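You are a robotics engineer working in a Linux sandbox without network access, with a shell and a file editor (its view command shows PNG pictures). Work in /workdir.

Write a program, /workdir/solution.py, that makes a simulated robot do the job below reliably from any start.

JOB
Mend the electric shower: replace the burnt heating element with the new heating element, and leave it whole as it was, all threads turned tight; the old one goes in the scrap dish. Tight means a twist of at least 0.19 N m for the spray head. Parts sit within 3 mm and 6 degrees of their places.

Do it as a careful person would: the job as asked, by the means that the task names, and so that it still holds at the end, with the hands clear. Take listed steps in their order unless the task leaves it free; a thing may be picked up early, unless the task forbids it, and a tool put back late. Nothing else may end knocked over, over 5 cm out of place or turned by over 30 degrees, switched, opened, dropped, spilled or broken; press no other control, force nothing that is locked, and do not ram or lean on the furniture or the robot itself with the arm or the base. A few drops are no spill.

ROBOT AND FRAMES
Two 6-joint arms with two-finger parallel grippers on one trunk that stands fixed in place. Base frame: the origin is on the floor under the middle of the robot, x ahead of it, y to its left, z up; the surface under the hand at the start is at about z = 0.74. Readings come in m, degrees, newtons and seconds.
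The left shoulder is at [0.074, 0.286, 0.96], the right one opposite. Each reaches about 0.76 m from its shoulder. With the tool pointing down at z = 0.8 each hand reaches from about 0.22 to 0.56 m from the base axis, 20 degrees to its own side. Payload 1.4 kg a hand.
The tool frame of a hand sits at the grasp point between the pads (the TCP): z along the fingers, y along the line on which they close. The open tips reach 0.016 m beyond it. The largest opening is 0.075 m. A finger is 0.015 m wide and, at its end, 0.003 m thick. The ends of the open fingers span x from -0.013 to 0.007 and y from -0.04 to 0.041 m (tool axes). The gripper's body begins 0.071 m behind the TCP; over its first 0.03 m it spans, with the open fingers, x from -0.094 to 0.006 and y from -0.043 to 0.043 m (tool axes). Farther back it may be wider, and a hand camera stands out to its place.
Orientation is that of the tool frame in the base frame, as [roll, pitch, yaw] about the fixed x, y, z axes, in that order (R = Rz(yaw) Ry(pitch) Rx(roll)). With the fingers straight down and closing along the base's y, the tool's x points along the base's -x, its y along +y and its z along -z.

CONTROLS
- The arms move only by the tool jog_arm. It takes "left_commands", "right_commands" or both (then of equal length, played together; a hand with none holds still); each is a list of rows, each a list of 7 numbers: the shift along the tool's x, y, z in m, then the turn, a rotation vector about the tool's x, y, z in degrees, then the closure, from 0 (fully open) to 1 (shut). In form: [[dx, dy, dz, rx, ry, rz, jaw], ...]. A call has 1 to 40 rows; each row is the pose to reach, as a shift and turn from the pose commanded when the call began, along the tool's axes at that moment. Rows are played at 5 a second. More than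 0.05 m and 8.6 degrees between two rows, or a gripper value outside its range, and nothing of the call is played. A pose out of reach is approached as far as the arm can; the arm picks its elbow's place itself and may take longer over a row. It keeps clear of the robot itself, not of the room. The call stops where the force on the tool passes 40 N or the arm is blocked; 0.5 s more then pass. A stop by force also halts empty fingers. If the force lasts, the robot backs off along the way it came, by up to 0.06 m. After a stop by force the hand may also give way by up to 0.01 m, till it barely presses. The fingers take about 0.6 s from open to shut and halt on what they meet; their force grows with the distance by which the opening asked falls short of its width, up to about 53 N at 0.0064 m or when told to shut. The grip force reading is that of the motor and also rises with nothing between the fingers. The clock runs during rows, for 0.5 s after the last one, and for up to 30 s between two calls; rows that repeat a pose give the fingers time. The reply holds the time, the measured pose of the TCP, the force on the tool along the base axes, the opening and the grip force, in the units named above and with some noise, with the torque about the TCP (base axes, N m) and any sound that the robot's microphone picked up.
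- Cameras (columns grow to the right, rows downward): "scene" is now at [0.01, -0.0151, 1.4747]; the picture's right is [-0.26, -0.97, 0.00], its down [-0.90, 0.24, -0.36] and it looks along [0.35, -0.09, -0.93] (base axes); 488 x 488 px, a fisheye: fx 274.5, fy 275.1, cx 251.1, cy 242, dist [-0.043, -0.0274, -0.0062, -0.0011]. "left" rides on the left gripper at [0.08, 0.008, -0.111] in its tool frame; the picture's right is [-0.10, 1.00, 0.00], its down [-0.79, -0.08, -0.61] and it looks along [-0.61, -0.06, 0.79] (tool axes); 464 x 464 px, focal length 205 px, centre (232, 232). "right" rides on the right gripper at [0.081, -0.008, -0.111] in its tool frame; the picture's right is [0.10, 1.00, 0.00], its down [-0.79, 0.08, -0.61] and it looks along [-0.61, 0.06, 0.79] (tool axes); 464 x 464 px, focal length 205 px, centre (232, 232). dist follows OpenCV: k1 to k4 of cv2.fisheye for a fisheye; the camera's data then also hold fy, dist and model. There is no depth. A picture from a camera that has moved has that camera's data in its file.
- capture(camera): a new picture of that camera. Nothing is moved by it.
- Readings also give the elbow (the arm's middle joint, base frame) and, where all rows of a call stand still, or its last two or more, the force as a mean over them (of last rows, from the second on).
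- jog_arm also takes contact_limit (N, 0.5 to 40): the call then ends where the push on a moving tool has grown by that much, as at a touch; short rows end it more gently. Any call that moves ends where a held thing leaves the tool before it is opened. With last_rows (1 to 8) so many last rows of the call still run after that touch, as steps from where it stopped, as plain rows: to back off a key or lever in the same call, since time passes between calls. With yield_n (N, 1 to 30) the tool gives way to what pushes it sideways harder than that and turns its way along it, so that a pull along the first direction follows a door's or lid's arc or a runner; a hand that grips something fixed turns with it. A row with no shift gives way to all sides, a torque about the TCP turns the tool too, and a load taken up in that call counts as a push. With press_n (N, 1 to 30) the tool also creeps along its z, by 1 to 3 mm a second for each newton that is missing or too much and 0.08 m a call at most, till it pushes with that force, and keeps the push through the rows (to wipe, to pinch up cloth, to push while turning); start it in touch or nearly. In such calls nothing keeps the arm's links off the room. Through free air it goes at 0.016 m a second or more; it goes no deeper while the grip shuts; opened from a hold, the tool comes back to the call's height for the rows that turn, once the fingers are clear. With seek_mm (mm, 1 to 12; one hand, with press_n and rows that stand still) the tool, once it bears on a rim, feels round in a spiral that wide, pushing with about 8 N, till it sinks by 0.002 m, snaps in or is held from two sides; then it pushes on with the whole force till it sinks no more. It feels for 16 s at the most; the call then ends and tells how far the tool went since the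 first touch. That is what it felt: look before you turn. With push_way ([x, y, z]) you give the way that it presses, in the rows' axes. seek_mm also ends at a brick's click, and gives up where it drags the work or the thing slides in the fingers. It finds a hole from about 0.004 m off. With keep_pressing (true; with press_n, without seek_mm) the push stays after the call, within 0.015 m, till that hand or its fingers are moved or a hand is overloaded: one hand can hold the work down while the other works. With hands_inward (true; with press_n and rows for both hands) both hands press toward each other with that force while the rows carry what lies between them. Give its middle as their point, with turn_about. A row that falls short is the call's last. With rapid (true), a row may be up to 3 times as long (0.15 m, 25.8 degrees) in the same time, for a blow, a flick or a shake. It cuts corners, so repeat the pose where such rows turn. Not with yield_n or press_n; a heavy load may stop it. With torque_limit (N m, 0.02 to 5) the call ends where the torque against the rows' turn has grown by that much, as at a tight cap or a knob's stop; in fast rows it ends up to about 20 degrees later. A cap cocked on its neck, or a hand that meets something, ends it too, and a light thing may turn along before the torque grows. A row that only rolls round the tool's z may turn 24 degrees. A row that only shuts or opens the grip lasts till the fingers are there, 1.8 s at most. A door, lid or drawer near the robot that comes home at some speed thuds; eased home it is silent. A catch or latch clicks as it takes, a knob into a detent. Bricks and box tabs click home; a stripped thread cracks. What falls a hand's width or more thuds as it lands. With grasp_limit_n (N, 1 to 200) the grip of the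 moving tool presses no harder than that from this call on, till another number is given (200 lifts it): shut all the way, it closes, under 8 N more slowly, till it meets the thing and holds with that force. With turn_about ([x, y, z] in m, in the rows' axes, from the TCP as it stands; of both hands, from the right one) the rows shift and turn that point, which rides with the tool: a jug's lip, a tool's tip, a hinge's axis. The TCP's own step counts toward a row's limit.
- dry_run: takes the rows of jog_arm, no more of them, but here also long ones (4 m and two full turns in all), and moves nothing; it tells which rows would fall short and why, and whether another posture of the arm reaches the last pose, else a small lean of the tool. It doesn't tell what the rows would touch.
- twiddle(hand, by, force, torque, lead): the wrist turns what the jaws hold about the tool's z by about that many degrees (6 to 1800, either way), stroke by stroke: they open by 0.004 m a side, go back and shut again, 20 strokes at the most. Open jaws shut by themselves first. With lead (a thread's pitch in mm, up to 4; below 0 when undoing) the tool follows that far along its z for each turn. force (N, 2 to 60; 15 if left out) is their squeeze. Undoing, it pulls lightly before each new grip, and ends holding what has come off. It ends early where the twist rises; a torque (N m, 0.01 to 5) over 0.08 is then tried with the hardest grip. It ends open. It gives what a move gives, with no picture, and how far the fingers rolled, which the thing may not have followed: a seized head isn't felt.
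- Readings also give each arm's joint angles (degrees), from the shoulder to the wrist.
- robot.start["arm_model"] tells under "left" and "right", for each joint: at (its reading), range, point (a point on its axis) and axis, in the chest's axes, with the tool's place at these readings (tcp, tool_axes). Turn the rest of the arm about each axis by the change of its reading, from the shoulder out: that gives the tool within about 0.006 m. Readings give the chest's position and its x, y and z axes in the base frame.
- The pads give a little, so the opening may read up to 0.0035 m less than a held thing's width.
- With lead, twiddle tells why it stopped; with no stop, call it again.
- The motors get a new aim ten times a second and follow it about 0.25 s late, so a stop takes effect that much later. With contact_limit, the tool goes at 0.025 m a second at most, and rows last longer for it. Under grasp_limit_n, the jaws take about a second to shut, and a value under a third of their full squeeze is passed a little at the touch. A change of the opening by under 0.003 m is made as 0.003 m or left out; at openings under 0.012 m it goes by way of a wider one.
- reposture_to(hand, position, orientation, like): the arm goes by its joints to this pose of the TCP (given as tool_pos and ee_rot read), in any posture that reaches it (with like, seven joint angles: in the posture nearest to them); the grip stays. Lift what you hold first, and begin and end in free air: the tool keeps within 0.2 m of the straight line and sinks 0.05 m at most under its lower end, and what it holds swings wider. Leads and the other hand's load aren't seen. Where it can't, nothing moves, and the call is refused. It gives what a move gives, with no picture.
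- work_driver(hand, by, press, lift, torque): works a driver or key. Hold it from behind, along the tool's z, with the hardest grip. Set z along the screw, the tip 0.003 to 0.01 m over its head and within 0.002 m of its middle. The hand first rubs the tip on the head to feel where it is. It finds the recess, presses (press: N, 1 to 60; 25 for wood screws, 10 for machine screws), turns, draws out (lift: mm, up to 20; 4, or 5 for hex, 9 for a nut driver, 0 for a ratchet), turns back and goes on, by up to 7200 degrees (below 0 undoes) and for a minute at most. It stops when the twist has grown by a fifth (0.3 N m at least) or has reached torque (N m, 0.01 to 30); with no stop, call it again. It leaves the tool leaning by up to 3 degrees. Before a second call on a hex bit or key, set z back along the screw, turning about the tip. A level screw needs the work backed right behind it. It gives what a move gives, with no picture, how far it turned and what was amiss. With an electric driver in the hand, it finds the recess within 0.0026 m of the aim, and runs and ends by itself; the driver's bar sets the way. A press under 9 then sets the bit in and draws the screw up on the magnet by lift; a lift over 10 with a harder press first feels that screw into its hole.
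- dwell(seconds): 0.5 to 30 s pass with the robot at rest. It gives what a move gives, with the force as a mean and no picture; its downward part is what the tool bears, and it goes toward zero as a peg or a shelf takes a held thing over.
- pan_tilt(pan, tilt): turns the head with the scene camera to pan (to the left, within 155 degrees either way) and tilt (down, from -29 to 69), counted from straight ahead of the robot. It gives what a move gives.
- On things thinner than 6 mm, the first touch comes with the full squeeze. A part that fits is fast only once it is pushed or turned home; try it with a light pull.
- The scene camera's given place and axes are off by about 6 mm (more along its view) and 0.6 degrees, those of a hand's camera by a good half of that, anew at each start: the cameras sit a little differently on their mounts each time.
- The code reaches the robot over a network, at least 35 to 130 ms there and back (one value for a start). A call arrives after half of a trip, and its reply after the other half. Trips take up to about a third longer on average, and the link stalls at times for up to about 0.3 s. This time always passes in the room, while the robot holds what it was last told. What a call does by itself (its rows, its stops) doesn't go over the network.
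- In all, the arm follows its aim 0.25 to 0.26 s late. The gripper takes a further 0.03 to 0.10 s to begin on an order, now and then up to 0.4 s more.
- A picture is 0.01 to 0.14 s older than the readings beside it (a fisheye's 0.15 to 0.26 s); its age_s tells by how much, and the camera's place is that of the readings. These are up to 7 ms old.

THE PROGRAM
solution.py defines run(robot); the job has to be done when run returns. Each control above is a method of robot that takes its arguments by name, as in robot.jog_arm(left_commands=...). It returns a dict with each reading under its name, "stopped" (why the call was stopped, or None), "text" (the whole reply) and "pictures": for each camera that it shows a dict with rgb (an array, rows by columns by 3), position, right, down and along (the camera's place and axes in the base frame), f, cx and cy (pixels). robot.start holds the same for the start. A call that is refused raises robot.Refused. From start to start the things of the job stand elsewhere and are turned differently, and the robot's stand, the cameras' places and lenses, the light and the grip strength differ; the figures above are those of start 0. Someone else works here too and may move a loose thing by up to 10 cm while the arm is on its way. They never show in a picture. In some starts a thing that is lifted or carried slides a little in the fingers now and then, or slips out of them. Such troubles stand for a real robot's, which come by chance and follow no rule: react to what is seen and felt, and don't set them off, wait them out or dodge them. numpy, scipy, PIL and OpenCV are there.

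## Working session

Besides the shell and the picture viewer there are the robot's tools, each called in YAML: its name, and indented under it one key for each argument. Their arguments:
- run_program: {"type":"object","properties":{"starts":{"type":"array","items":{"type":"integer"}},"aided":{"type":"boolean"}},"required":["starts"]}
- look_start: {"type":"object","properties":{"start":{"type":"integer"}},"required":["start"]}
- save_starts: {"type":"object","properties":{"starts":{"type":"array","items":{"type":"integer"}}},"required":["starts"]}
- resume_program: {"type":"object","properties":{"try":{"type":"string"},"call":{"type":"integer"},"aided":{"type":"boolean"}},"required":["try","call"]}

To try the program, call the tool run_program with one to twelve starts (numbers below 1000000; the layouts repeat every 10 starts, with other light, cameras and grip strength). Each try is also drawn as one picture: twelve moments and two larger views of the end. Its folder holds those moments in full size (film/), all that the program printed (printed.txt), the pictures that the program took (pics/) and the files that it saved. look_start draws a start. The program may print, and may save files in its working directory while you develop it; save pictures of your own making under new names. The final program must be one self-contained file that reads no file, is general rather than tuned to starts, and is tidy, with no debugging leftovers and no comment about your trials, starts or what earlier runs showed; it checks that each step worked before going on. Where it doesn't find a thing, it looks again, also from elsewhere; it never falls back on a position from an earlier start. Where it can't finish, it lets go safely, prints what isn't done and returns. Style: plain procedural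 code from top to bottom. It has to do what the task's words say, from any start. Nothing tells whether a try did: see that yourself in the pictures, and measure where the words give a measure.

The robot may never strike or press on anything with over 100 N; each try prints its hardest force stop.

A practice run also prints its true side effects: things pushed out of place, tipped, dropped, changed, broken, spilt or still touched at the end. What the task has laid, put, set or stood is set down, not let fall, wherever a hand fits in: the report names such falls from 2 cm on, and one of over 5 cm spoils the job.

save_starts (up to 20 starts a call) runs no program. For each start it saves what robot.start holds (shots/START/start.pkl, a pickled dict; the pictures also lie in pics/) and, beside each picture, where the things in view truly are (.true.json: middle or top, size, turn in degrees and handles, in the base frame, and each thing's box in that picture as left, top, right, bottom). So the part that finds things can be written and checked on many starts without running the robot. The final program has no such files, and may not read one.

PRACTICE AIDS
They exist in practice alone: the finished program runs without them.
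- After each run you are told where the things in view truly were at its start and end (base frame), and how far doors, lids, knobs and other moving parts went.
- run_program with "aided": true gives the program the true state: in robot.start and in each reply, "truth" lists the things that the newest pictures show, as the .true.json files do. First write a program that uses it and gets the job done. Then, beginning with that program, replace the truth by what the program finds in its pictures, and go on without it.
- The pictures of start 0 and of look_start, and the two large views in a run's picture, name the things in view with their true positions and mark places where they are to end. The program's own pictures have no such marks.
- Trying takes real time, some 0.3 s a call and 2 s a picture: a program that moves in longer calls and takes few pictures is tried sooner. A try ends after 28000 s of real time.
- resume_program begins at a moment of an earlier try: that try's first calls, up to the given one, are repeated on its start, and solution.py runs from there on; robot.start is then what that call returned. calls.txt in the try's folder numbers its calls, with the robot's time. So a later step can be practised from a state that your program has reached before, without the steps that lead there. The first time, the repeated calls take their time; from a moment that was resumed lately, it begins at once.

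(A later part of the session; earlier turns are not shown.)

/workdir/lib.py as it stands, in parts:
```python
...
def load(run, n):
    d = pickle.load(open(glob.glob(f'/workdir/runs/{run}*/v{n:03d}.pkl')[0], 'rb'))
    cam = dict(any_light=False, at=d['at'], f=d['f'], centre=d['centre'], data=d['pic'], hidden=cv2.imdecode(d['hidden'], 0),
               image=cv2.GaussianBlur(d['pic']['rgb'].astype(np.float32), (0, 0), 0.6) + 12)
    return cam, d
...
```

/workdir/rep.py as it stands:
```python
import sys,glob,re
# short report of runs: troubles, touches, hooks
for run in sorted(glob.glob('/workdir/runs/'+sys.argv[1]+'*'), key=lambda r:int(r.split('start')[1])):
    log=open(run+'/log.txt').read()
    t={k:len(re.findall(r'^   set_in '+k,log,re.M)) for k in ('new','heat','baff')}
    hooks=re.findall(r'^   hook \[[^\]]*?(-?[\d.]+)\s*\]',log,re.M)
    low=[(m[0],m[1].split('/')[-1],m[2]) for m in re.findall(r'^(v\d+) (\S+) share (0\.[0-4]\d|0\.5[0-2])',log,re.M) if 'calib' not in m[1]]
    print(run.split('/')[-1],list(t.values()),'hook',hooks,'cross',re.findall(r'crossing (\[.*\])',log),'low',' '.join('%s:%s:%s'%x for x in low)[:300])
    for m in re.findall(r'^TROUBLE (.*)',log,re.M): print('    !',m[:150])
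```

run_program:
  starts: [218,240,250,251,252,253,254,255,256,257,258,259]
  aided: true

```text
start 218: the program ran to its end; ended at 661 s after 468 calls; force stops 0; side effects: none; picture: runs/085_start218/film.png
truly, at the start (base frame, m): electric shower middle [0.503, -0.029, 0.77], turned -105.0 degrees; new heating element middle [0.361, -0.157, 0.752], turned -30.0 degrees; spray head middle [0.498, -0.047, 0.822], turned -105.0 degrees; scrap dish top [0.479, 0.195, 0.744], turned -90.0 degrees; scrap dish middle [0.479, 0.195, 0.752], turned -90.0 degrees; card holder middle [0.501, -0.256, 0.747], turned -87.0 degrees
truly, at the end (base frame, m): electric shower middle [0.495, -0.031, 0.77], turned -104.0 degrees; spray head middle [0.491, -0.048, 0.822], turned -46.0 degrees; burnt heating element middle [0.485, 0.203, 0.757], turned -69.0 degrees; scrap dish top [0.479, 0.195, 0.744], turned -90.0 degrees; card holder middle [0.501, -0.256, 0.747], turned -87.0 degrees; scrap dish middle [0.479, 0.195, 0.752], turned -90.0 degrees
truly, parts that move: kitchen light switch slides from 0 (shut) to 4 (open) mm: -0 at the start, -0 to -0 on the way, -0 at the end
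Trouble in the step "take off the baffle plate": a move was stopped: stopped in row 26 (right hand): the held thing left the tool; the commanded pose is now the measured one
The shower is mended.

start 240: the program ran to its end; ended at 581 s after 395 calls; force stops 0; side effects: none; picture: runs/085_start240/film.png
truly, at the start (base frame, m): electric shower middle [0.537, -0.132, 0.77], turned -80.0 degrees; new heating element middle [0.512, -0.335, 0.771], turned -67.0 degrees; spray head middle [0.54, -0.15, 0.822], turned -80.0 degrees; scrap dish top [0.483, 0.173, 0.744], turned -76.0 degrees; card holder middle [0.512, -0.335, 0.747], turned -67.0 degrees; scrap dish middle [0.483, 0.173, 0.752], turned -76.0 degrees
truly, at the end (base frame, m): electric shower middle [0.533, -0.134, 0.77], turned -80.0 degrees; spray head middle [0.536, -0.151, 0.822], turned -4.0 degrees; burnt heating element middle [0.488, 0.186, 0.757], turned -73.0 degrees; scrap dish top [0.483, 0.173, 0.744], turned -76.0 degrees; card holder middle [0.509, -0.335, 0.747], turned -67.0 degrees; scrap dish middle [0.483, 0.173, 0.752], turned -76.0 degrees
truly, parts that move: kitchen light switch slides from 0 (shut) to 4 (open) mm: -0 at the start, -0 to -0 on the way, -0 at the end
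The shower is mended.

start 250: the program ran to its end; ended at 562 s after 384 calls; force stops 0; side effects: none; picture: runs/085_start250/film.png
truly, at the start (base frame, m): electric shower middle [0.537, -0.132, 0.77], turned -80.0 degrees; new heating element middle [0.512, -0.335, 0.771], turned -67.0 degrees; spray head middle [0.54, -0.15, 0.822], turned -80.0 degrees; scrap dish top [0.483, 0.173, 0.744], turned -76.0 degrees; card holder middle [0.512, -0.335, 0.747], turned -67.0 degrees; scrap dish middle [0.483, 0.173, 0.752], turned -76.0 degrees
truly, at the end (base frame, m): electric shower middle [0.53, -0.134, 0.77], turned -80.0 degrees; spray head middle [0.533, -0.152, 0.822], turned -5.0 degrees; burnt heating element middle [0.484, 0.184, 0.757], turned -75.0 degrees; scrap dish top [0.483, 0.173, 0.744], turned -76.0 degrees; card holder middle [0.508, -0.335, 0.747], turned -67.0 degrees; scrap dish middle [0.483, 0.173, 0.752], turned -76.0 degrees
truly, parts that move: kitchen light switch slides from 0 (shut) to 4 (open) mm: -0 at the start, -0 to -0 on the way, -0 at the end
The shower is mended.

start 251: the program ran to its end; ended at 579 s after 418 calls; force stops 0; side effects: none; picture: runs/085_start251/film.png
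truly, at the start (base frame, m): electric shower middle [0.499, -0.131, 0.77], turned -97.0 degrees; new heating element middle [0.526, -0.285, 0.752], turned -91.0 degrees; spray head middle [0.497, -0.148, 0.822], turned -97.0 degrees; scrap dish top [0.508, 0.172, 0.744], turned -88.0 degrees; card holder middle [0.457, -0.311, 0.747], turned -88.0 degrees; scrap dish middle [0.508, 0.172, 0.752], turned -88.0 degrees
truly, at the end (base frame, m): electric shower middle [0.495, -0.129, 0.77], turned -97.0 degrees; spray head middle [0.493, -0.147, 0.822], turned -21.0 degrees; burnt heating element middle [0.503, 0.183, 0.757], turned -76.0 degrees; scrap dish top [0.508, 0.172, 0.744], turned -88.0 degrees; card holder middle [0.457, -0.311, 0.747], turned -88.0 degrees; scrap dish middle [0.508, 0.172, 0.752], turned -88.0 degrees
The shower is mended.

start 252: the program ran to its end; ended at 574 s after 399 calls; force stops 0; side effects: none; picture: runs/085_start252/film.png
truly, at the start (base frame, m): electric shower middle [0.514, -0.123, 0.77], turned -72.0 degrees; new heating element middle [0.494, -0.371, 0.771], turned -103.0 degrees; spray head middle [0.52, -0.14, 0.822], turned -72.0 degrees; scrap dish top [0.525, 0.112, 0.744], turned -111.0 degrees; scrap dish middle [0.525, 0.112, 0.752], turned -111.0 degrees; card holder middle [0.494, -0.371, 0.747], turned -103.0 degrees
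truly, at the end (base frame, m): electric shower middle [0.509, -0.126, 0.77], turned -72.0 degrees; spray head middle [0.515, -0.143, 0.822], turned 1.0 degrees; burnt heating element middle [0.522, 0.113, 0.757], turned -21.0 degrees; scrap dish top [0.525, 0.112, 0.744], turned -111.0 degrees; card holder middle [0.491, -0.371, 0.747], turned -103.0 degrees; scrap dish middle [0.525, 0.112, 0.752], turned -111.0 degrees
truly, parts that move: kitchen light switch slides from 0 (shut) to 4 (open) mm: -0 at the start, -0 to -0 on the way, -0 at the end
The shower is mended.

start 253: the program ran to its end; ended at 559 s after 401 calls; force stops 0; side effects: none; picture: runs/085_start253/film.png
truly, at the start (base frame, m): electric shower middle [0.504, -0.083, 0.77], turned -94.0 degrees; new heating element middle [0.464, -0.263, 0.771], turned -89.0 degrees; spray head middle [0.503, -0.101, 0.822], turned -94.0 degrees; scrap dish top [0.486, 0.239, 0.744], turned -64.0 degrees; card holder middle [0.464, -0.263, 0.747], turned -89.0 degrees; scrap dish middle [0.486, 0.239, 0.752], turned -64.0 degrees
truly, at the end (base frame, m): electric shower middle [0.498, -0.083, 0.77], turned -94.0 degrees; spray head middle [0.497, -0.101, 0.822], turned -20.0 degrees; burnt heating element middle [0.478, 0.251, 0.756], turned -46.0 degrees; scrap dish top [0.486, 0.239, 0.744], turned -64.0 degrees; card holder middle [0.462, -0.263, 0.747], turned -89.0 degrees; scrap dish middle [0.486, 0.239, 0.752], turned -64.0 degrees
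truly, parts that move: kitchen light switch slides from 0 (shut) to 4 (open) mm: -0 at the start, -0 to -0 on the way, -0 at the end
The shower is mended.

start 254: the program ran to its end; ended at 647 s after 436 calls; force stops 0; side effects: none; picture: runs/085_start254/film.png
truly, at the start (base frame, m): electric shower middle [0.518, -0.066, 0.77], turned -108.0 degrees; new heating element middle [0.417, -0.336, 0.752], turned 77.0 degrees; spray head middle [0.513, -0.083, 0.822], turned -108.0 degrees; scrap dish top [0.476, 0.182, 0.744], turned -101.0 degrees; scrap dish middle [0.476, 0.182, 0.752], turned -101.0 degrees; card holder middle [0.51, -0.271, 0.747], turned -104.0 degrees
truly, at the end (base frame, m): electric shower middle [0.51, -0.067, 0.77], turned -108.0 degrees; spray head middle [0.504, -0.084, 0.822], turned -32.0 degrees; burnt heating element middle [0.464, 0.185, 0.757], turned -72.0 degrees; scrap dish top [0.475, 0.182, 0.744], turned -101.0 degrees; scrap dish middle [0.475, 0.182, 0.752], turned -101.0 degrees; card holder middle [0.51, -0.271, 0.747], turned -104.0 degrees
The shower is mended.

start 255: the program ran to its end; ended at 563 s after 406 calls; force stops 0; side effects: none; picture: runs/085_start255/film.png
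truly, at the start (base frame, m): electric shower middle [0.493, -0.101, 0.77], turned -110.0 degrees; new heating element middle [0.497, -0.357, 0.771], turned -100.0 degrees; spray head middle [0.487, -0.117, 0.822], turned -110.0 degrees; scrap dish top [0.505, 0.119, 0.744], turned -93.0 degrees; card holder middle [0.497, -0.357, 0.747], turned -100.0 degrees; scrap dish middle [0.505, 0.119, 0.752], turned -93.0 degrees
truly, at the end (base frame, m): electric shower middle [0.487, -0.103, 0.77], turned -110.0 degrees; spray head middle [0.481, -0.12, 0.822], turned -36.0 degrees; burnt heating element middle [0.509, 0.128, 0.757], turned -94.0 degrees; scrap dish top [0.505, 0.119, 0.744], turned -93.0 degrees; card holder middle [0.494, -0.357, 0.747], turned -100.0 degrees; scrap dish middle [0.505, 0.119, 0.752], turned -93.0 degrees
The shower is mended.

start 256: the program ran to its end; ended at 678 s after 501 calls; force stops 0; side effects: none; picture: runs/085_start256/film.png
truly, at the start (base frame, m): electric shower middle [0.502, 0.048, 0.77], turned -88.0 degrees; new heating element middle [0.549, -0.175, 0.752], turned 57.0 degrees; spray head middle [0.502, 0.03, 0.822], turned -88.0 degrees; scrap dish top [0.475, 0.285, 0.744], turned -84.0 degrees; scrap dish middle [0.475, 0.285, 0.752], turned -84.0 degrees; card holder middle [0.443, -0.194, 0.747], turned -93.0 degrees
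truly, at the end (base frame, m): electric shower middle [0.495, 0.049, 0.77], turned -87.0 degrees; spray head middle [0.496, 0.031, 0.822], turned -18.0 degrees; burnt heating element middle [0.471, 0.285, 0.757], turned 87.0 degrees; scrap dish top [0.475, 0.285, 0.744], turned -84.0 degrees; scrap dish middle [0.475, 0.285, 0.752], turned -84.0 degrees; card holder middle [0.443, -0.194, 0.747], turned -93.0 degrees
truly, parts that move: kitchen light switch slides from 0 (shut) to 4 (open) mm: -0 at the start, -0 to -0 on the way, -0 at the end
Trouble in the step "fit the baffle plate": a move was stopped: stopped in row 6 (right hand): the held thing left the tool; the commanded pose is now the measured one
The shower is mended.

start 257: the program ran to its end; ended at 571 s after 400 calls; force stops 0; side effects: none; picture: runs/085_start257/film.png
truly, at the start (base frame, m): electric shower middle [0.508, -0.085, 0.77], turned -103.0 degrees; new heating element middle [0.488, -0.265, 0.771], turned -115.0 degrees; spray head middle [0.505, -0.102, 0.822], turned -103.0 degrees; scrap dish top [0.482, 0.206, 0.744], turned -78.0 degrees; card holder middle [0.488, -0.265, 0.747], turned -115.0 degrees; scrap dish middle [0.482, 0.206, 0.752], turned -78.0 degrees
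truly, at the end (base frame, m): electric shower middle [0.501, -0.085, 0.77], turned -102.0 degrees; spray head middle [0.497, -0.102, 0.822], turned -28.0 degrees; burnt heating element middle [0.48, 0.211, 0.757], turned -55.0 degrees; scrap dish top [0.482, 0.206, 0.744], turned -78.0 degrees; card holder middle [0.485, -0.266, 0.747], turned -115.0 degrees; scrap dish middle [0.482, 0.206, 0.752], turned -78.0 degrees
truly, parts that move: kitchen light switch slides from 0 (shut) to 4 (open) mm: -0 at the start, -0 to -0 on the way, -0 at the end
The shower is mended.

start 258: the program ran to its end; ended at 613 s after 437 calls; force stops 0; side effects: none; picture: runs/085_start258/film.png
truly, at the start (base frame, m): electric shower middle [0.503, -0.029, 0.77], turned -105.0 degrees; new heating element middle [0.361, -0.157, 0.752], turned -30.0 degrees; spray head middle [0.498, -0.047, 0.822], turned -105.0 degrees; scrap dish top [0.479, 0.195, 0.744], turned -90.0 degrees; scrap dish middle [0.479, 0.195, 0.752], turned -90.0 degrees; card holder middle [0.501, -0.256, 0.747], turned -87.0 degrees
truly, at the end (base frame, m): electric shower middle [0.491, -0.031, 0.77], turned -105.0 degrees; spray head middle [0.487, -0.048, 0.822], turned -31.0 degrees; burnt heating element middle [0.486, 0.204, 0.757], turned -69.0 degrees; scrap dish top [0.479, 0.195, 0.744], turned -90.0 degrees; card holder middle [0.501, -0.256, 0.747], turned -87.0 degrees; scrap dish middle [0.479, 0.195, 0.752], turned -90.0 degrees
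truly, parts that move: kitchen light switch slides from 0 (shut) to 4 (open) mm: -0 at the start, -0 to -0 on the way, -0 at the end
The shower is mended.

start 259: the program ran to its end; ended at 559 s after 393 calls; force stops 0; side effects: none; picture: runs/085_start259/film.png
truly, at the start (base frame, m): electric shower middle [0.513, -0.078, 0.77], turned -102.0 degrees; new heating element middle [0.473, -0.317, 0.771], turned -67.0 degrees; spray head middle [0.509, -0.095, 0.822], turned -102.0 degrees; scrap dish top [0.505, 0.179, 0.744], turned -69.0 degrees; card holder middle [0.473, -0.317, 0.747], turned -67.0 degrees; scrap dish middle [0.505, 0.179, 0.752], turned -69.0 degrees
truly, at the end (base frame, m): electric shower middle [0.511, -0.08, 0.77], turned -101.0 degrees; spray head middle [0.507, -0.097, 0.822], turned -26.0 degrees; burnt heating element middle [0.508, 0.188, 0.757], turned -72.0 degrees; scrap dish top [0.505, 0.179, 0.744], turned -69.0 degrees; card holder middle [0.47, -0.318, 0.747], turned -67.0 degrees; scrap dish middle [0.505, 0.179, 0.752], turned -69.0 degrees
truly, parts that move: kitchen light switch slides from 0 (shut) to 4 (open) mm: -0 at the start, -0 to -0 on the way, -0 at the end
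The shower is mended.
```

```bash
cd /workdir && cat trk.py | head -30; ls runs/085_start250 runs/085_start250/pics | head -40; python3 rep.py 085 | cut -c1-220 | head -40
```

```text
# when did things move? usage: trk.py RUN name...
import sys,glob,pickle,numpy as np
last={}
for f in sorted(glob.glob(f'runs/{sys.argv[1]}*/v*.pkl')):
    d=pickle.load(open(f,'rb'))
    for t in d['truth'] or []:
        if 'centre' in t and t['name'].startswith(tuple(sys.argv[2:])):
            c=np.array(t['centre'])
            if t['name'] not in last or np.linalg.norm(c-last[t['name']][0])>0.008: print(f[-8:-4],d['tag'],t['name'],t['centre'],t['yaw'],t['tilt'],'last still at',last.get(t['name'],(0,0))[1]); last[t['name']]=[c,f[-8:-4]]
            last[t['name']][1]=f[-8:-4]
runs/085_start250:
calls.txt
film
film.png
log.txt
pics
printed.txt
solution.py
state_0.pkl
state_1.pkl
state_10.pkl
state_11.pkl
state_12.pkl
state_13.pkl
state_14.pkl
state_2.pkl
state_3.pkl
state_4.pkl
state_5.pkl
state_6.pkl
state_7.pkl
state_8.pkl
state_9.pkl
state_end.pkl
v001.jpg
v001.pkl
v002.jpg
v002.pkl
v003.jpg
v003.pkl
v004.jpg
v004.pkl
v005.jpg
v005.pkl
v006.jpg
v006.pkl
v007.jpg
v007.pkl
v008.jpg
v008.pkl
085_start218 [3, 1, 1] hook ['10.6'] cross ['[ -1.9 -10.6   1.6]'] low v2:spot_shower:0.21 v3:spot_shower:0.16 v57:pins:0.00
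    ! take off the baffle plate a move was stopped: stopped in row 26 (right hand): the held thing left the tool; the commanded pose is now the measured one
085_start240 [4, 1, 1] hook ['11.7'] cross [] low v2:spot_shower:0.08 v3:spot_shower:0.13 v39:pins:0.00 v86:see_shower:0.51 v87:see_shower:0.50
085_start250 [4, 1, 1] hook ['12.4'] cross [] low v2:spot_shower:0.20 v3:spot_shower:0.05 v43:pins:0.00 v54:see_held:0.51
085_start251 [3, 1, 2] hook ['11.5'] cross ['[ -2.6 -13.2   0.4]'] low v2:spot_shower:0.22 v3:spot_shower:0.19 v44:pins:0.00
085_start252 [2, 2, 2] hook ['11.4'] cross [] low v2:spot_shower:0.05 v3:spot_shower:0.19 v38:pins:0.00
085_start253 [2, 2, 1] hook ['11.7'] cross [] low v2:spot_shower:0.05 v3:spot_shower:0.07 v38:pins:0.00
085_start254 [1, 1, 1] hook ['15.8', '17.2', '10.1'] cross ['[1.5 9.8 1.2]'] low v2:spot_shower:0.21 v3:spot_shower:0.21 v43:pins:0.00
085_start255 [4, 1, 1] hook ['10.6'] cross [] low v2:spot_shower:0.03 v3:spot_shower:0.05 v38:pins:0.00
085_start256 [6, 2, 1] hook ['11.5'] cross ['[ -1.9 -11.6   1.5]'] low v2:spot_shower:0.06 v3:spot_shower:0.21 v56:pins:0.00
    ! fit the baffle plate a move was stopped: stopped in row 6 (right hand): the held thing left the tool; the commanded pose is now the measured one
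085_start257 [4, 1, 1] hook ['11.6'] cross [] low v2:spot_shower:0.22 v3:spot_shower:0.06 v41:pins:0.00
085_start258 [2, 1, 1] hook ['12.'] cross ['[-2.5 -9.8 -0.4]'] low v2:spot_shower:0.22 v3:spot_shower:0.05 v50:pins:0.00
085_start259 [1, 2, 1] hook ['10.7'] cross [] low v2:spot_shower:0.17 v3:spot_shower:0.06 v38:pins:0.00
```

```bash
cd /workdir && cat src/dbg.py; cat scan.py
```

```text
# ================================================================ debugging (not part of the final program)
import pickle, base64, traceback, inspect
np.set_printoptions(precision=1, suppress=True, linewidth=200)
DBG = dict(calls=0, motion=0, n=0, log=open('log.txt', 'w'), truth=None, step='')
def say(*a): print(*a, file=DBG['log'], flush=True)
class Proxy:
    def __init__(s, r): s.r = r; s.start = r.start; s.Refused = r.Refused
    def __getattr__(s, k):
        def f(*a, **kw):
            out = getattr(s.r, k)(*a, **kw); DBG['calls'] += 1
            if k != 'capture' and k != 'dry_run': DBG['motion'] = DBG['calls']
            if out.get('truth'): DBG['truth'] = out['truth']
            if k == 'dry_run' and 'short' in out['text']: say('  dry', out['text'][:200].replace('\n', ' '))
            if k not in ('capture', 'pan_tilt', 'dry_run'):
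                ex = [l for l in out['text'].split('\n') if not l.startswith(('time:', 'left_', 'right_', 'chest', 'head pan', 'left joints allow', 'right joints allow'))]
                hs = [h for h in OTHER if h + '_commands' in kw] or [kw.get('hand', 'right')]
                for h in hs:
                    rd = pose(out[h + '_tool_pos']) @ turn('xyz', out[h + '_ee_rot']); last = (kw.get(h + '_commands') or [[0] * 7])[-1]; g = gap(ARMS[h]['sent'] @ nudged(np.eye(4), np.r_[last[:3], np.radians(last[3:6])]), rd)
                    say(f"  #{DBG['calls']} t{out['time']:.0f} {who()} {h[0]} n{len(kw.get(h + '_commands', []))} p{np.array(out[h + '_tool_pos']) * 1000} lag{g[:3] * 1000}{np.degrees(g[3:])} F{out[h + '_wrist_force']} T{out[h + '_torque']} w{out[h + '_width']}", ' '.join(ex))
            return out
        return f
def who(): return '/'.join([f.function for f in inspect.stack(0)[2:8] if f.function not in ('play', 'attempt', 'move', 'run', 'f', '<lambda>', '<genexpr>', '<listcomp>', 'logged', 'succeeds', '<module>') and f.filename == __file__][:3][::-1])
def fmt(T): return f"{T[:3, 3] * 1000} yaw{bearing(T[:3, 0]):.1f} tilt{np.degrees(T[:2, 2])}"
def truths(near=False):
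    return ' | '.join(f"{t['name'][:9]} {t['centre']} y{t['yaw']} t{t['tilt']} {t['foot_top_z']}" for t in DBG['truth'] or [] if 'centre' in t and t['name'] not in ('leaflet', 'kitchen light switch') + ('scrap dish', 'card holder') * near)
def shot(cam, shape, T, share, behind, tag):
    DBG['n'] += 1
    uv = outline(cam, placed(shape, T), behind)[1]
    if len(uv) < 2: uv = np.array([[0., 0], [464, 464]])
    c = (uv.min(0) + uv.max(0)) / 2; h = max(45, (uv.max(0) - uv.min(0)).max() / 2 + 12); sc = 340 / 2 / h; box = c - h
    im = cv2.warpAffine(np.clip(cam['image'][:, :, ::-1] - 12, 0, 255).astype(np.uint8), np.array([[sc, 0, -box[0] * sc], [0, sc, -box[1] * sc]]), (340, 340), flags=cv2.INTER_CUBIC)
    for u in (uv - box) * sc: cv2.circle(im, tuple(int(round(x * 8)) for x in u), 7, (255, 0, 255), -1, cv2.LINE_AA, 3)
    if 'table' not in cam: im = np.ascontiguousarray(im[::-1, ::-1])
    cv2.putText(im, f"{DBG['n']} {tag[-34:]} {share:.2f}", (2, 12), 0, 0.42, (0, 255, 255), 1)
    cv2.imwrite(f"v{DBG['n']:03d}.jpg", im)
    pickle.dump(dict(pic=cam['data'], at=cam['at'], f=cam['f'], centre=cam['centre'], hidden=cv2.imencode('.png', cam['hidden'])[1], shape=shape, behind=behind, T=T, truth=DBG['truth'], tag=tag, tools={h: tool(h) for h in OTHER}), open(f"v{DBG['n']:03d}.pkl", 'wb'))
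    say(f"v{DBG['n']} {tag} share {share:.2f} {fmt(T)}")
def wrap_fit(f):
    def logged(cam, shape, guess, spread, behind=(), *a, **kw):
        DBG['depth'] = DBG.get('depth', 0) + 1
        try: T, share = f(cam, shape, guess, spread, behind, *a, **kw)
        finally: DBG['depth'] -= 1
        if not DBG['depth']: shot(cam, shape, T, share, behind, who())
        return T, share
    return logged
fit, search = wrap_fit(fit), wrap_fit(search)
def checkpoint(name):
    state = dict(job={k: v for k, v in JOB.items() if k not in ('robot', 'reply')}, arms=ARMS, call=DBG['motion'], n=DBG['n'])
    state['job']['fitted'] = [p['name'] for p in JOB.get('fitted', [])]
    state['arms'] = {h: dict(a, part=a['part'] and a['part']['name']) for h, a in ARMS.items()}
    pickle.dump(state, open(f'state_{name}.pkl', 'wb')); say(f"== {name} call {DBG['motion']} t={JOB['reply']['time']}", truths())
def restore(robot, blob):
    s = pickle.loads(base64.b64decode(blob)); JOB.update(s['job']); ARMS.update(s['arms']); JOB['robot'] = robot; JOB.setdefault('loose', 0.0); JOB.setdefault('heard', ''); JOB.setdefault('last seen', {}); JOB.setdefault('lost', False); JOB.setdefault('work', upright(WORK_PLACE, WORK_YAW))
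    JOB['fitted'] = [p for n in JOB['fitted'] for p in (HEAD, BAFFLE, CHAMBER, BURNT, NEW) if p['name'] == n]
    for a in ARMS.values(): a.setdefault('stopped', False); a['part'] = next((p for p in (HEAD, BAFFLE, CHAMBER, BURNT, NEW) if p['name'] == a.get('part')), None)
    DBG['calls'] = DBG['motion'] = s['call']; take_readings(robot.start)
def peek():
    JOB['robot'].capture(camera='scene'); say('   truth:', truths(True))
def wrap_step(k, f):
    def logged():
        DBG['tries'] = DBG.get('tries', []) + [k]; checkpoint(k if DBG['tries'].count(k) == 1 else f"{k}r{DBG['tries'].count(k)}"); f()
    return logged
real_run, real_set_up = run, set_up
def run(robot):
    global STEPS, set_up, FIRST, BLOB
    robot = Proxy(robot)
    if BLOB:
        now = np.radians(robot.start['right_joint angles'] + robot.start['left_joint angles'])[[0, 1, 3, 4, 5, 6, 7, 8, 10, 11, 12, 13]]
        FIRST, BLOB = min(BLOB, key=lambda b: length(np.concatenate([pickle.loads(base64.b64decode(b[1]))['arms'][h]['angles'] for h in ('right', 'left')]) - now))
    STEPS = [(n, wrap_step(k, f)) for k, (n, f) in enumerate(STEPS)][FIRST:LAST]
    if BLOB: set_up = lambda r: restore(r, BLOB)
    try:
        real_run(robot); checkpoint('end')
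        if 'experiment' in globals(): experiment()
    except Exception:
        traceback.print_exc(limit=-4); say(traceback.format_exc())
    for h in OTHER: say(h, 'offset', np.degrees(ARMS[h]['offset']), 'mount', gap(MOUNT[h], ARMS[h]['mount'])[:3] * 1000)
import re,glob,sys,collections
import numpy as np
st=collections.defaultdict(list)
for pat in sys.argv[1:]:
  for f in sorted(glob.glob(f'runs/{pat}*/log.txt')):
    for l in open(f):
        m=re.match(r'\s+#(\d+) t\d+ (\S*) ([lr]) n(\d+) p\[(.*?)\] lag\[(.*?)\]\[(.*?)\] F\[(.*?)\] T\[(.*?)\]',l)
        if not m: continue
        v=lambda s: np.array([float(x) for x in s.replace(',',' ').split()])
        st[m[2]+' '+m[3]].append((np.linalg.norm(v(m[6])),np.linalg.norm(v(m[7])),np.linalg.norm(v(m[8])),np.linalg.norm(v(m[9])),f.split('/')[1][1:].replace('_start','s')+'#'+m[1]))
for k,v in sorted(st.items()):
    a=np.array([x[:4] for x in v]); med=np.median(a,0); mx=a.max(0)
    if mx[3]>0.3 or mx[1]>1.8 or mx[2]>15:
        print(f'{k[-44:]:44} n{len(v):4} lag {med[0]:4.1f}/{mx[0]:4.0f} rot {med[1]:.1f}/{mx[1]:.1f} F {med[2]:4.1f}/{mx[2]:4.1f} T {med[3]:.2f}/{mx[3]:.2f}', v[a[:,3].argmax()][4])
```

```bash
cd /workdir && for r in 085_start250 085_start218 085_start256 085_start252; do python3 - $r <<'E'
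import sys,glob,pickle
fs=sorted(glob.glob(f'runs/{sys.argv[1]}/v*.pkl'))
for f in (fs[3],fs[-1]):
    d=pickle.load(open(f,'rb'))
    for t in d['truth'] or []:
        if t['name'].startswith(('spray','electric')): print(f[5:],{k:v for k,v in t.items() if k not in('box','boxes')})
E
done | cut -c1-330; python3 scan.py 085 | cut -c1-150
```

```text
085_start250/v004.pkl {'name': 'electric shower', 'centre': [0.537, -0.132, 0.77], 'size': [0.194, 0.112, 0.06], 'yaw': -80.0, 'tilt': 0, 'foot_top_z': [0.74, 0.8]}
085_start250/v004.pkl {'name': 'spray head', 'centre': [0.54, -0.15, 0.822], 'size': [0.116, 0.116, 0.072], 'yaw': -80.0, 'tilt': 0, 'foot_top_z': [0.786, 0.858]}
085_start250/v104.pkl {'name': 'electric shower', 'centre': [0.53, -0.134, 0.77], 'size': [0.194, 0.112, 0.06], 'yaw': -80.0, 'tilt': 0, 'foot_top_z': [0.74, 0.8]}
085_start250/v104.pkl {'name': 'spray head', 'centre': [0.533, -0.152, 0.822], 'size': [0.116, 0.116, 0.072], 'yaw': -5.0, 'tilt': 0, 'foot_top_z': [0.786, 0.858]}
085_start218/v004.pkl {'name': 'electric shower', 'centre': [0.503, -0.029, 0.77], 'size': [0.194, 0.112, 0.06], 'yaw': -105.0, 'tilt': 0, 'foot_top_z': [0.74, 0.8]}
085_start218/v004.pkl {'name': 'spray head', 'centre': [0.498, -0.047, 0.822], 'size': [0.116, 0.116, 0.072], 'yaw': -105.0, 'tilt': 0, 'foot_top_z': [0.786, 0.858]}
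085_start218/v109.pkl {'name': 'electric shower', 'centre': [0.495, -0.031, 0.77], 'size': [0.194, 0.112, 0.06], 'yaw': -104.0, 'tilt': 0, 'foot_top_z': [0.74, 0.8]}
085_start218/v109.pkl {'name': 'spray head', 'centre': [0.491, -0.048, 0.822], 'size': [0.116, 0.116, 0.072], 'yaw': -46.0, 'tilt': 0, 'foot_top_z': [0.786, 0.858]}
085_start256/v004.pkl {'name': 'electric shower', 'centre': [0.502, 0.048, 0.77], 'size': [0.194, 0.112, 0.06], 'yaw': -88.0, 'tilt': 0, 'foot_top_z': [0.74, 0.8]}
085_start256/v004.pkl {'name': 'spray head', 'centre': [0.502, 0.03, 0.822], 'size': [0.116, 0.116, 0.072], 'yaw': -88.0, 'tilt': 0, 'foot_top_z': [0.786, 0.858]}
085_start256/v117.pkl {'name': 'electric shower', 'centre': [0.495, 0.049, 0.77], 'size': [0.194, 0.112, 0.06], 'yaw': -87.0, 'tilt': 0, 'foot_top_z': [0.74, 0.8]}
085_start256/v117.pkl {'name': 'spray head', 'centre': [0.496, 0.031, 0.822], 'size': [0.116, 0.116, 0.072], 'yaw': -18.0, 'tilt': 0, 'foot_top_z': [0.786, 0.858]}
085_start252/v004.pkl {'name': 'electric shower', 'centre': [0.514, -0.123, 0.77], 'size': [0.194, 0.112, 0.06], 'yaw': -72.0, 'tilt': 0, 'foot_top_z': [0.74, 0.8]}
085_start252/v004.pkl {'name': 'spray head', 'centre': [0.52, -0.14, 0.822], 'size': [0.116, 0.116, 0.072], 'yaw': -72.0, 'tilt': 0, 'foot_top_z': [0.786, 0.858]}
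085_start252/v087.pkl {'name': 'electric shower', 'centre': [0.509, -0.126, 0.77], 'size': [0.194, 0.112, 0.06], 'yaw': -72.0, 'tilt': 0, 'foot_top_z': [0.74, 0.8]}
085_start252/v087.pkl {'name': 'spray head', 'centre': [0.515, -0.143, 0.822], 'size': [0.116, 0.116, 0.072], 'yaw': 1.0, 'tilt': 0, 'foot_top_z': [0.786, 0.858]}
bring_closer/carry_shower r                  n  48 lag  4.7/  16 rot 1.0/3.4 F  3.4/ 6.7 T 0.06/0.12 85s254#26
fit_part/push_home l                         n  19 lag 28.0/  78 rot 3.6/9.9 F  9.7/22.3 T 0.07/0.33 85s251#247
fit_part/push_home r                         n  79 lag 37.0/  68 rot 5.0/10.6 F  9.6/22.4 T 0.10/0.71 85s257#265
fit_part/set_in/carry r                      n  32 lag  2.7/ 273 rot 0.4/25.4 F  1.3/ 4.0 T 0.05/0.09 85s259#218
grip_anew/grip/jaws r                        n 204 lag  2.8/   5 rot 0.4/0.8 F  1.3/ 3.7 T 0.09/0.41 85s218#60
pull_out/pull_free l                         n  60 lag 69.9/ 149 rot 13.6/29.7 F  7.7/19.3 T 0.14/0.40 85s251#169
pull_out/pull_free r                         n  60 lag 19.3/  58 rot 2.5/7.2 F  5.5/18.1 T 0.09/0.48 85s255#174
put_back/carry_shower r                      n  48 lag  4.1/  17 rot 0.7/2.7 F  4.0/ 8.6 T 0.06/0.19 85s250#380
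put_on_head/fit_part/hook_on_head r          n  56 lag  7.9/  21 rot 0.7/2.0 F  4.2/ 8.5 T 0.17/0.31 85s254#320
screw_on_head/relax r                        n  12 lag  2.0/   3 rot 0.5/0.7 F  2.4/ 4.3 T 0.15/0.32 85s252#378
screw_on_head/stroke r                       n 108 lag  5.0/   8 rot 1.1/51.7 F  3.4/ 7.0 T 0.21/0.47 85s252#351
screw_on_head/twist_tight/stroke r           n  88 lag  3.6/   6 rot 3.0/5.2 F  3.0/ 7.2 T 0.40/0.83 85s218#446
take_off_chamber/pull_out/grip_seated r      n  12 lag  5.3/  10 rot 0.5/1.0 F  1.6/ 4.4 T 0.05/0.37 85s258#127
take_off_chamber/pull_out/pull_free l        n  70 lag 73.9/ 157 rot 14.3/31.3 F  9.9/19.6 T 0.16/0.47 85s218#174
take_off_chamber/pull_out/pull_free r        n  70 lag 26.3/  59 rot 3.5/7.3 F  7.0/20.6 T 0.20/0.62 85s253#137
take_off_head/unscrew_head/stroke r          n 120 lag  5.3/   7 rot 1.1/1.8 F  2.3/ 6.6 T 0.20/0.95 85s251#90
```

```bash
cd /workdir && cat src/d_handle.py
```

```text
# ---------------------------------------------------------------- handling loose parts

HIGH = TABLE_Z + 0.18                            # the open fingers clear the whole shower at this height
MEETING = np.array([0.45, 0.0, TABLE_Z + 0.12])  # where the hands pass a part or show it to each other
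TOWARD = {'left': 90, 'right': -90}              # headings from there to the arms' sides
FLATTEST = 78                                    # slant to which the wrists can bring a part there
SIDE_GRIP = 0.014                                # height on a lying part where it is taken across
BULGES = [(0.08, 0, -0.111), (-0.07, 0, -0.1), (0, 0, -0.1)]  # camera and body of the gripper


def grasp(part, T, heading, lean=None):
    """Tool pose that holds an upright part by its top."""
    return T @ pointing(UP * part['grip'], heading - bearing(T[:3, 0]), part['lean'] if lean is None else lean)


def side_grasp(T, lean, heading=0):
    """Tool pose that holds a lying part across its foot; the heading is counted from the way its top points."""
    return pointing(apply(T, UP * SIDE_GRIP), bearing(T[:3, 2]) + heading, lean + 90 - tilt(T))


def cross_grasp(part, T, lean, heading):
    """Tool pose that holds a part in the shower across from above, however it leans, and well away from the wall."""
    spots = apply(T, np.outer(np.linspace(0.3 if tilt(T) > 60 else 0.7, 0.7, 9), UP * part['height']))
    spot = min(spots, key=lambda spot: length(spot[:2] - JOB['shower'][:2, 3]))
    return pointing(spot, bearing(T[:3, 2]) + heading, lean)


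def rim_grasp(part, T, heading, lean, side):
    """Tool pose that holds an upturned part across its rim or, to one side, pinches its wall."""
    return pointing(apply(T, UP * part['rim'][0]), heading, lean) @ pose((0, side * (part['radius'] - WALL_WIDTH / 2), 0))


def upturned(part, T):
    return tilt(T) > (140 if can_roll(part) else 60)


def opening_for(width):
    return min(OPEN, width + 0.024)


def obstacles():
    """Place, radius and height of what stands tall on the table."""
    shower = JOB['shower']
    things = [(shower[:3, 3], 0.058, top_of_shower()), (apply(shower, (0.085, 0, 0)), 0.035, 0.045)]
    return things + [(JOB['places'][part['name']][:3, 3], part['radius'], part['height'])
                     for part in (HEAD, BAFFLE, CHAMBER) if part['name'] in JOB['places']]


def top_of_shower():
    return max([0.06] + [part['seat'] + part['height'] for part in JOB['fitted']])


def roomy(T):
    return all(length(point[:2] - place[:2]) > radius + 0.05 or point[2] > TABLE_Z + height + 0.035
               for point in apply(T, BULGES) for place, radius, height in obstacles())


def close_on(hand, part, T, width):
    grip(hand, width, part['name'])
    ARMS[hand].update(part=part, held=inverse(tool(hand)) @ T)


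def can_fit(hand, part):
    """Only the right hand can put on the spray head, as the left one has to watch."""
    return hand == 'right' or part is not HEAD


def holder_of(part):
    return next((hand for hand in OTHER if ARMS[hand]['part'] is part), None)


def lean_on(hand):
    """Angle between the fingers and the held part's axis; above zero with the camera toward the part's foot."""
    axis = ARMS[hand]['held'][:3, 2]
    return float(np.degrees(np.arctan2(-axis[0], -axis[2])))


def held_at(hand):
    """Height on the held part at which the pads are."""
    return apply(inverse(ARMS[hand]['held']), PAD)[2]


def let_go(hand):
    jaws(hand, opening_for(ARMS[hand]['gripped']))
    ARMS[hand]['part'] = None


def choose_hold(hand, part, T):
    """The best grip that is to be had on a loose part, as a function from the part's pose to the tool's."""
    headings = [facing(hand, T[:3, 3]) + swing for swing in (0, 40, -40, 75, -75)]
    if tilt(T) < (40 if can_roll(part) else 60):
        holds = [partial(grasp, part, heading=heading, lean=part['lean'] + more)
                 for mores in ((0, 10), (20, 30, -10, -20, -35, 45)) for heading in headings for more in mores]
    elif upturned(part, T):
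        way, level = bearing(T[:3, 2]), [(heading, lean) for lean in (-18, 10, 30) for heading in headings]
        stances = level if tilt(T) > 165 else [(way, min(50, 162 - tilt(T))), (way + 180, -15), (way + 180, 0)]
        holds = [partial(rim_grasp, part, heading=heading, lean=lean, side=side)
                 for heading, lean in stances for side in ((1, -1) if part is HEAD else (0,))]
        holds = [hold for hold in holds
                 if length(hold(T)[:2, 3] - JOB['shower'][:2, 3]) > 0.09 and hold(T)[:3, 2] @ T[:3, 2] > 0.5]
    elif on_shower(part, T):
        holds = [partial(cross_grasp, part, lean=lean, heading=heading) for lean in (0, 15) for heading in (180, 0)]
    else:
        holds = [partial(side_grasp, lean=lean, heading=heading)
                 for heading, leans in ((0, (30, 20, 10, 0)), (180, (30, 20, 10, 0, 40)), (0, (40, -15)), (180, (-15,)))
                 for lean in leans]
    for margin in (8, 4):
        for hold in holds:
            if roomy(hold(T)) and feasible(hand, raised(hold(T), 0.04), hold(T), margin=margin):
                return hold
    raise RuntimeError(f'the {part["name"]} is out of reach')


def may_be_wedged(part, T):
    """An element that topples over its pins falls across the shower and can jam between socket and wall."""
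    return part in (BURNT, NEW) and on_shower(part, T) and tilt(T) > 60 and abs(T[:3, 2] @ JOB['shower'][:3, 0]) < 0.6


def pick_up(part):
    """Take a loose part with the nearer hand and lift it a little."""
    T = JOB['places'].pop(part['name']) if part['name'] in JOB['places'] else locate(part)
    hand = 'right' if part is HEAD or on_shower(part, T) else nearer_hand(T[:3, 3])
    wedged = may_be_wedged(part, T)
    rest(hand if wedged else OTHER[hand])
    if wedged:
        hold_pipe(0.084, 0)
    hold, width = choose_hold(hand, part, T), part['rim'][1] if upturned(part, T) else part['width']
    jaws(hand, opening_for(width))
    for _ in range(3):
        travel(hand, raised(hold(T), 0.04), HIGH - 0.04)
        expected = JOB['last seen'][part['name']] = middle_of(part, T)
        T, _ = see_loose(look(hand), part, [T])
        require(T is not None, f'the {part["name"]} is not where it was')
        if length(middle_of(part, T) - expected) < 0.015:
            break
    move(hand, settle(hand, raised(hold(T), 0.016)) @ raised(hold(T), -0.002 * (tilt(T) > 60)))
    close_on(hand, part, T, width)
    if wedged:
        pull_free(part)
    else:
        lift(hand, 0.035)
    cam = look(hand)
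    T = see_held(hand, part, cam)
    if part is CHAMBER and tilt(T) > 40 and ends_mixed_up(cam, T):
        ARMS[hand]['held'] = ARMS[hand]['held'] @ flipped(part)


def carry(hand, T):
    """Bring the held part to a pose, just high enough to pass safely over what stands on the way."""
    part, held = ARMS[hand]['part'], ARMS[hand]['held']
    now, floor = ARMS[hand]['aim'] @ held, TABLE_Z + 0.035
    line = np.linspace(now[:2, 3], T[:2, 3], 30)
    for place, radius, height in obstacles():
        if np.linalg.norm(line - place[:2], axis=1).min() < radius + part['radius'] + 0.03:
            floor = max(floor, TABLE_Z + height + 0.026)
    stations = [within_reach(hand, raised(end, floor - lowest(part, end)) @ inverse(held))
                for end in (now, T) if lowest(part, end) < floor]
    move(hand, *stations, T @ inverse(held), step=0.02)


def set_down(hand, T, check=True):
    """Carry the held part to a pose on the table, put it down and take the hand away."""
    part = ARMS[hand]['part']
    carry(hand, raised(T, 0.015))
    if check:
        see_held(hand, part)
    goal = T @ inverse(ARMS[hand]['held'])
    move(hand, raised(goal, 0.01), raised(goal, -0.004), step=0.005)
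    let_go(hand)
    JOB['places'][part['name']] = T
    lift(hand, 0.045)


def spot_for(hand, near, suits):
    """A free place for the held part, clear of the shower and, if the part is to stay there, of the way to its pipe."""
    part, avoid = ARMS[hand]['part'], [(place, radius + 0.015) for place, radius, _ in obstacles()]
    if can_fit(hand, part):
        avoid += [(apply(JOB['shower'], (x, 0, 0)), 0.11) for x in (0.12, 0.22)]
    return free_spot(np.array(near), part['radius'] + 0.04, suits, avoid)


def park(hand):
    """Stand the held part on its lower end on a free place of the table, well away from the robot's body."""
    part, held = ARMS[hand]['part'], ARMS[hand]['held']
    end_up = flipped(part) if abs(lean_on(hand)) > 90 else np.eye(4)

    def standing(place):
        return upright(place, facing(hand, place) - heading_of(end_up @ inverse(held))) @ end_up

    def suits(place):
        return place[0] > 0.305 and feasible(hand, *(raised(standing(place), rise) @ inverse(held) for rise in (0.06, -0.01)))

    set_down(hand, standing(spot_for(hand, (0.32, 0.7 * REST[hand][1]), suits)))


def laid_at(hand, place, swings=(0, -15, 15, -30, 30, -45, 45, 55)):
    """Pose, as flat as the hand has room to make it, in which the held part touches down to lie at a place; or None."""
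    part, held = ARMS[hand]['part'], ARMS[hand]['held']
    leans = sorted(range(-15, 51, 5), key=lambda lean: abs((pointing(place, 0, lean) @ held)[2, 2]))[:4]
    for T in (pointing(place, facing(hand, place) + swing, lean) @ held for lean in leans for swing in swings):
        T = pose(place - 0.02 * unit(T[:3, 2] * (1, 1, 0)) + UP * (T[2, 3] - lowest(part, T)), T[:3, :3])
        if roomy(T @ inverse(held)) and feasible(hand, raised(T, 0.04) @ inverse(held), T @ inverse(held), margin=4):
            return T
    return None


def lay(hand, T):
    """Lay the held part down, take the hand away and see from above how the part has come to lie."""
    part, goal = ARMS[hand]['part'], T @ inverse(ARMS[hand]['held'])
    carry(hand, raised(T, 0.04))
    move(hand, goal, step=0.01)
    let_go(hand)
    place = JOB['last seen'][part['name']] = middle_of(part, T)
    clear = raised(goal @ pose((0, 0, -0.03)), 0.02)
    move(hand, within_reach(hand, clear), within_reach(hand, raised(clear, 0.04)))
    cam = look_down_at(hand, place)
    T, _ = see_loose(cam, part, [way for way in ways_to_rest(part, place) if way[:3, 2] @ T[:3, 2] > -0.3], window=22)
    require(T is not None, f'the {part["name"]} is not where it was laid')
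    JOB['places'][part['name']] = T
    return cam


def turn_round(hand):
    """Lay a part that is held the wrong way down again, so that it can be taken across its foot."""
    part, held = ARMS[hand]['part'], ARMS[hand]['held']

    def laid(place):
        for swing in (0, 100, -100):
            T = laid_at(hand, place, [swing]) if nearer_hand(place) == hand else None
            if T is not None:
                take = side_grasp(slanting(part, place + UP * part['radius'], 90, bearing(T[:3, 2])), 10)
                if roomy(take) and reachable(hand, take, raised(take, 0.04), margin=10):
                    return T
        return None

    lay(hand, laid(spot_for(hand, (0.45, REST[hand][1] / 2), lambda place: laid(place) is not None)))


def top_grasp(part, T):
    """Tool pose that holds a slanting part by its top, the camera underneath."""
    return pointing(apply(T, UP * part['grip']), bearing(T[:3, 2]) + 180, min(tilt(T), FLATTEST) + part['lean'])


def see_offered(hand, cam, behind=(), slant=1.5, scales=np.linspace(0.85, 1.3, 13)):
    """Pose of the part in the other hand as this hand's camera sees it, given the doubts about its slant and distance."""
    giver = OTHER[hand]
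    part, guess = ARMS[giver]['part'], tool(giver) @ ARMS[giver]['held']
    T, share = search(cam, part['shape'], [guess], (8, 8, 8, slant, slant, 1), behind, window=16, scales=scales)
    require(share > FOUND, f'the {hand} hand does not see the {part["name"]}')
    return T


def see_in_depth(hand, part, stand):
    """Pose of the part in the other hand, its top put where the lines of sight from two stands cross.

    They cross at a small angle, so the place where the other arm reckons the top to be also counts a little.
    """
    top = UP * part['height']
    flats, sums = 0.04 * np.eye(3), 0.04 * apply(tool(OTHER[hand]) @ ARMS[OTHER[hand]]['held'], top)
    for aside in (-0.06, 0.02):
        travel(hand, pose((aside, 0, 0)) @ stand, HIGH - 0.04)
        cam = look(hand)
        T = see_offered(hand, cam, slant=8, scales=(1.0,)) if can_roll(part) else see_offered(hand, cam)
        sight = unit(apply(T, top) - cam['at'][:3, 3])
        flat = np.eye(3) - np.outer(sight, sight)
        flats, sums = flats + flat, sums + flat @ cam['at'][:3, 3]
    shift = np.linalg.solve(flats, sums) - apply(T, top)
    say('   crossing', shift * 1000)
    require(length(shift) < 0.03, f'the two views of the {part["name"]} do not agree')
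    return pose(shift) @ T


def hand_over(giver):
    """Pass a part that is held by its foot to the other hand, which takes it by its top.

    If that hand's fingers close on the giver's, they try again less deeply.
    """
    taker, part, held = OTHER[giver], ARMS[giver]['part'], ARMS[giver]['held']
    lean = min(85, lean_on(giver) - 60)
    carry(giver, pointing(MEETING + UP * 0.08 * (part is HEAD or lean > 75), TOWARD[taker], lean) @ held)
    jaws(taker, opening_for(part['width']))
    T = see_in_depth(taker, part, top_grasp(part, see_held(giver, part)) @ pose((0, 0, -0.04)))
    goal = top_grasp(part, T)
    goal = settle(taker, goal @ pose((0, 0, -0.016)), way=-goal[:3, 2]) @ goal
    for depth in (0.002, -0.002, -0.006):
        move(taker, goal @ pose((0, 0, -0.016)), goal @ pose((0, 0, depth)))
        jaws(taker, 0)
        if ARMS[taker]['width'] < part['width'] + 0.002:
            break
        jaws(taker, opening_for(part['width']))
    close_on(taker, part, T, part['width'])
    let_go(giver)
    move(giver, ARMS[giver]['aim'] @ pose((0, 0, -0.06)))
    say('   held before', gap(np.eye(4), ARMS[taker]['held'] @ pose(UP * part['grip']))[:3] * 1000)
    see_held(taker, part)
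    say('   held after', gap(np.eye(4), ARMS[taker]['held'] @ pose(UP * part['grip']))[:3] * 1000)


def measure_pins(hand):
    """Point the held element's foot at the other hand's camera to learn how its pins are turned."""
    arm, other = ARMS[hand], OTHER[hand]
    shown = pose(MEETING + UP * 0.05) @ turn('yz', (FLATTEST, TOWARD[hand]))
    carry(hand, top_grasp(NEW, shown) @ arm['held'])
    shown = see_held(hand, NEW)
    spot = ARMS[other]['mount'][:3, 3] + (-0.018, 0, 0.078)
    stand = pointing(shown[:3, 3], bearing(shown[:3, 2]), 167 - tilt(shown)) @ pose(PAD - spot)
    jaws(other, OPEN)
    move(other, stand @ pose((0, 0, -0.06)), stand)
    cam = look(other)
    T = see_offered(other, cam, scales=(0.85, 1.0, 1.15, 1.3))
    brass = cv2.GaussianBlur(np.log(cam['image'][..., 1] / cam['image'][..., 0]), (0, 0), 3)
    yaws = np.arange(0, 180, 0.5)
    tips = np.array([[(T @ turn('z', yaw) @ pin @ pose(UP * 0.002))[:3, 3] for pin in PIN_PLACES] for yaw in yaws])
    glow = sample(brass, project(cam, tips))
    best = glow.sum(axis=1).argmax()
    say('   pins', yaws[best], glow[best] * 100, np.median(glow) * 100)
    shot(cam, [lathe((0, 0), (1.6, 0, BRASS), (1.6, 0.1, BRASS), at=at) for at in PIN_PLACES], T @ turn('z', yaws[best]), 0, [], 'pins')
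    require(glow[best].min() - np.median(glow) > 0.04, 'the pins of the new element are not to be seen')
    arm['held'] = arm['held'] @ turn('z', bearing((inverse(shown) @ T)[:3, 0]) + yaws[best])
    move(other, stand @ pose((0, 0, -0.06)))
    rest(other)


def fetch(part):
    """Get a loose part into a hand that holds it by its top, and tell which hand that is."""
    for _ in range(12):
        hand = holder_of(part)
        if hand is None:
            pick_up(part)
            continue
        lean = lean_on(hand)
        say('   lean', lean, held_at(hand) * 1000)
        if -6 < lean - part['lean'] < (36 if part is NEW else 16) and can_fit(hand, part):
            return hand
        if 45 < lean < (135 if part is NEW else 180) and held_at(hand) < min(SIDE_GRIP + 0.008, part['grip'] - 0.01):
            hand_over(hand)
        elif not can_roll(part) or (part is CHAMBER and not 50 < abs(lean) < 140):
            park(hand)
        else:
            turn_round(hand)
    raise RuntimeError(f'the {part["name"]} cannot be taken the right way round')
```

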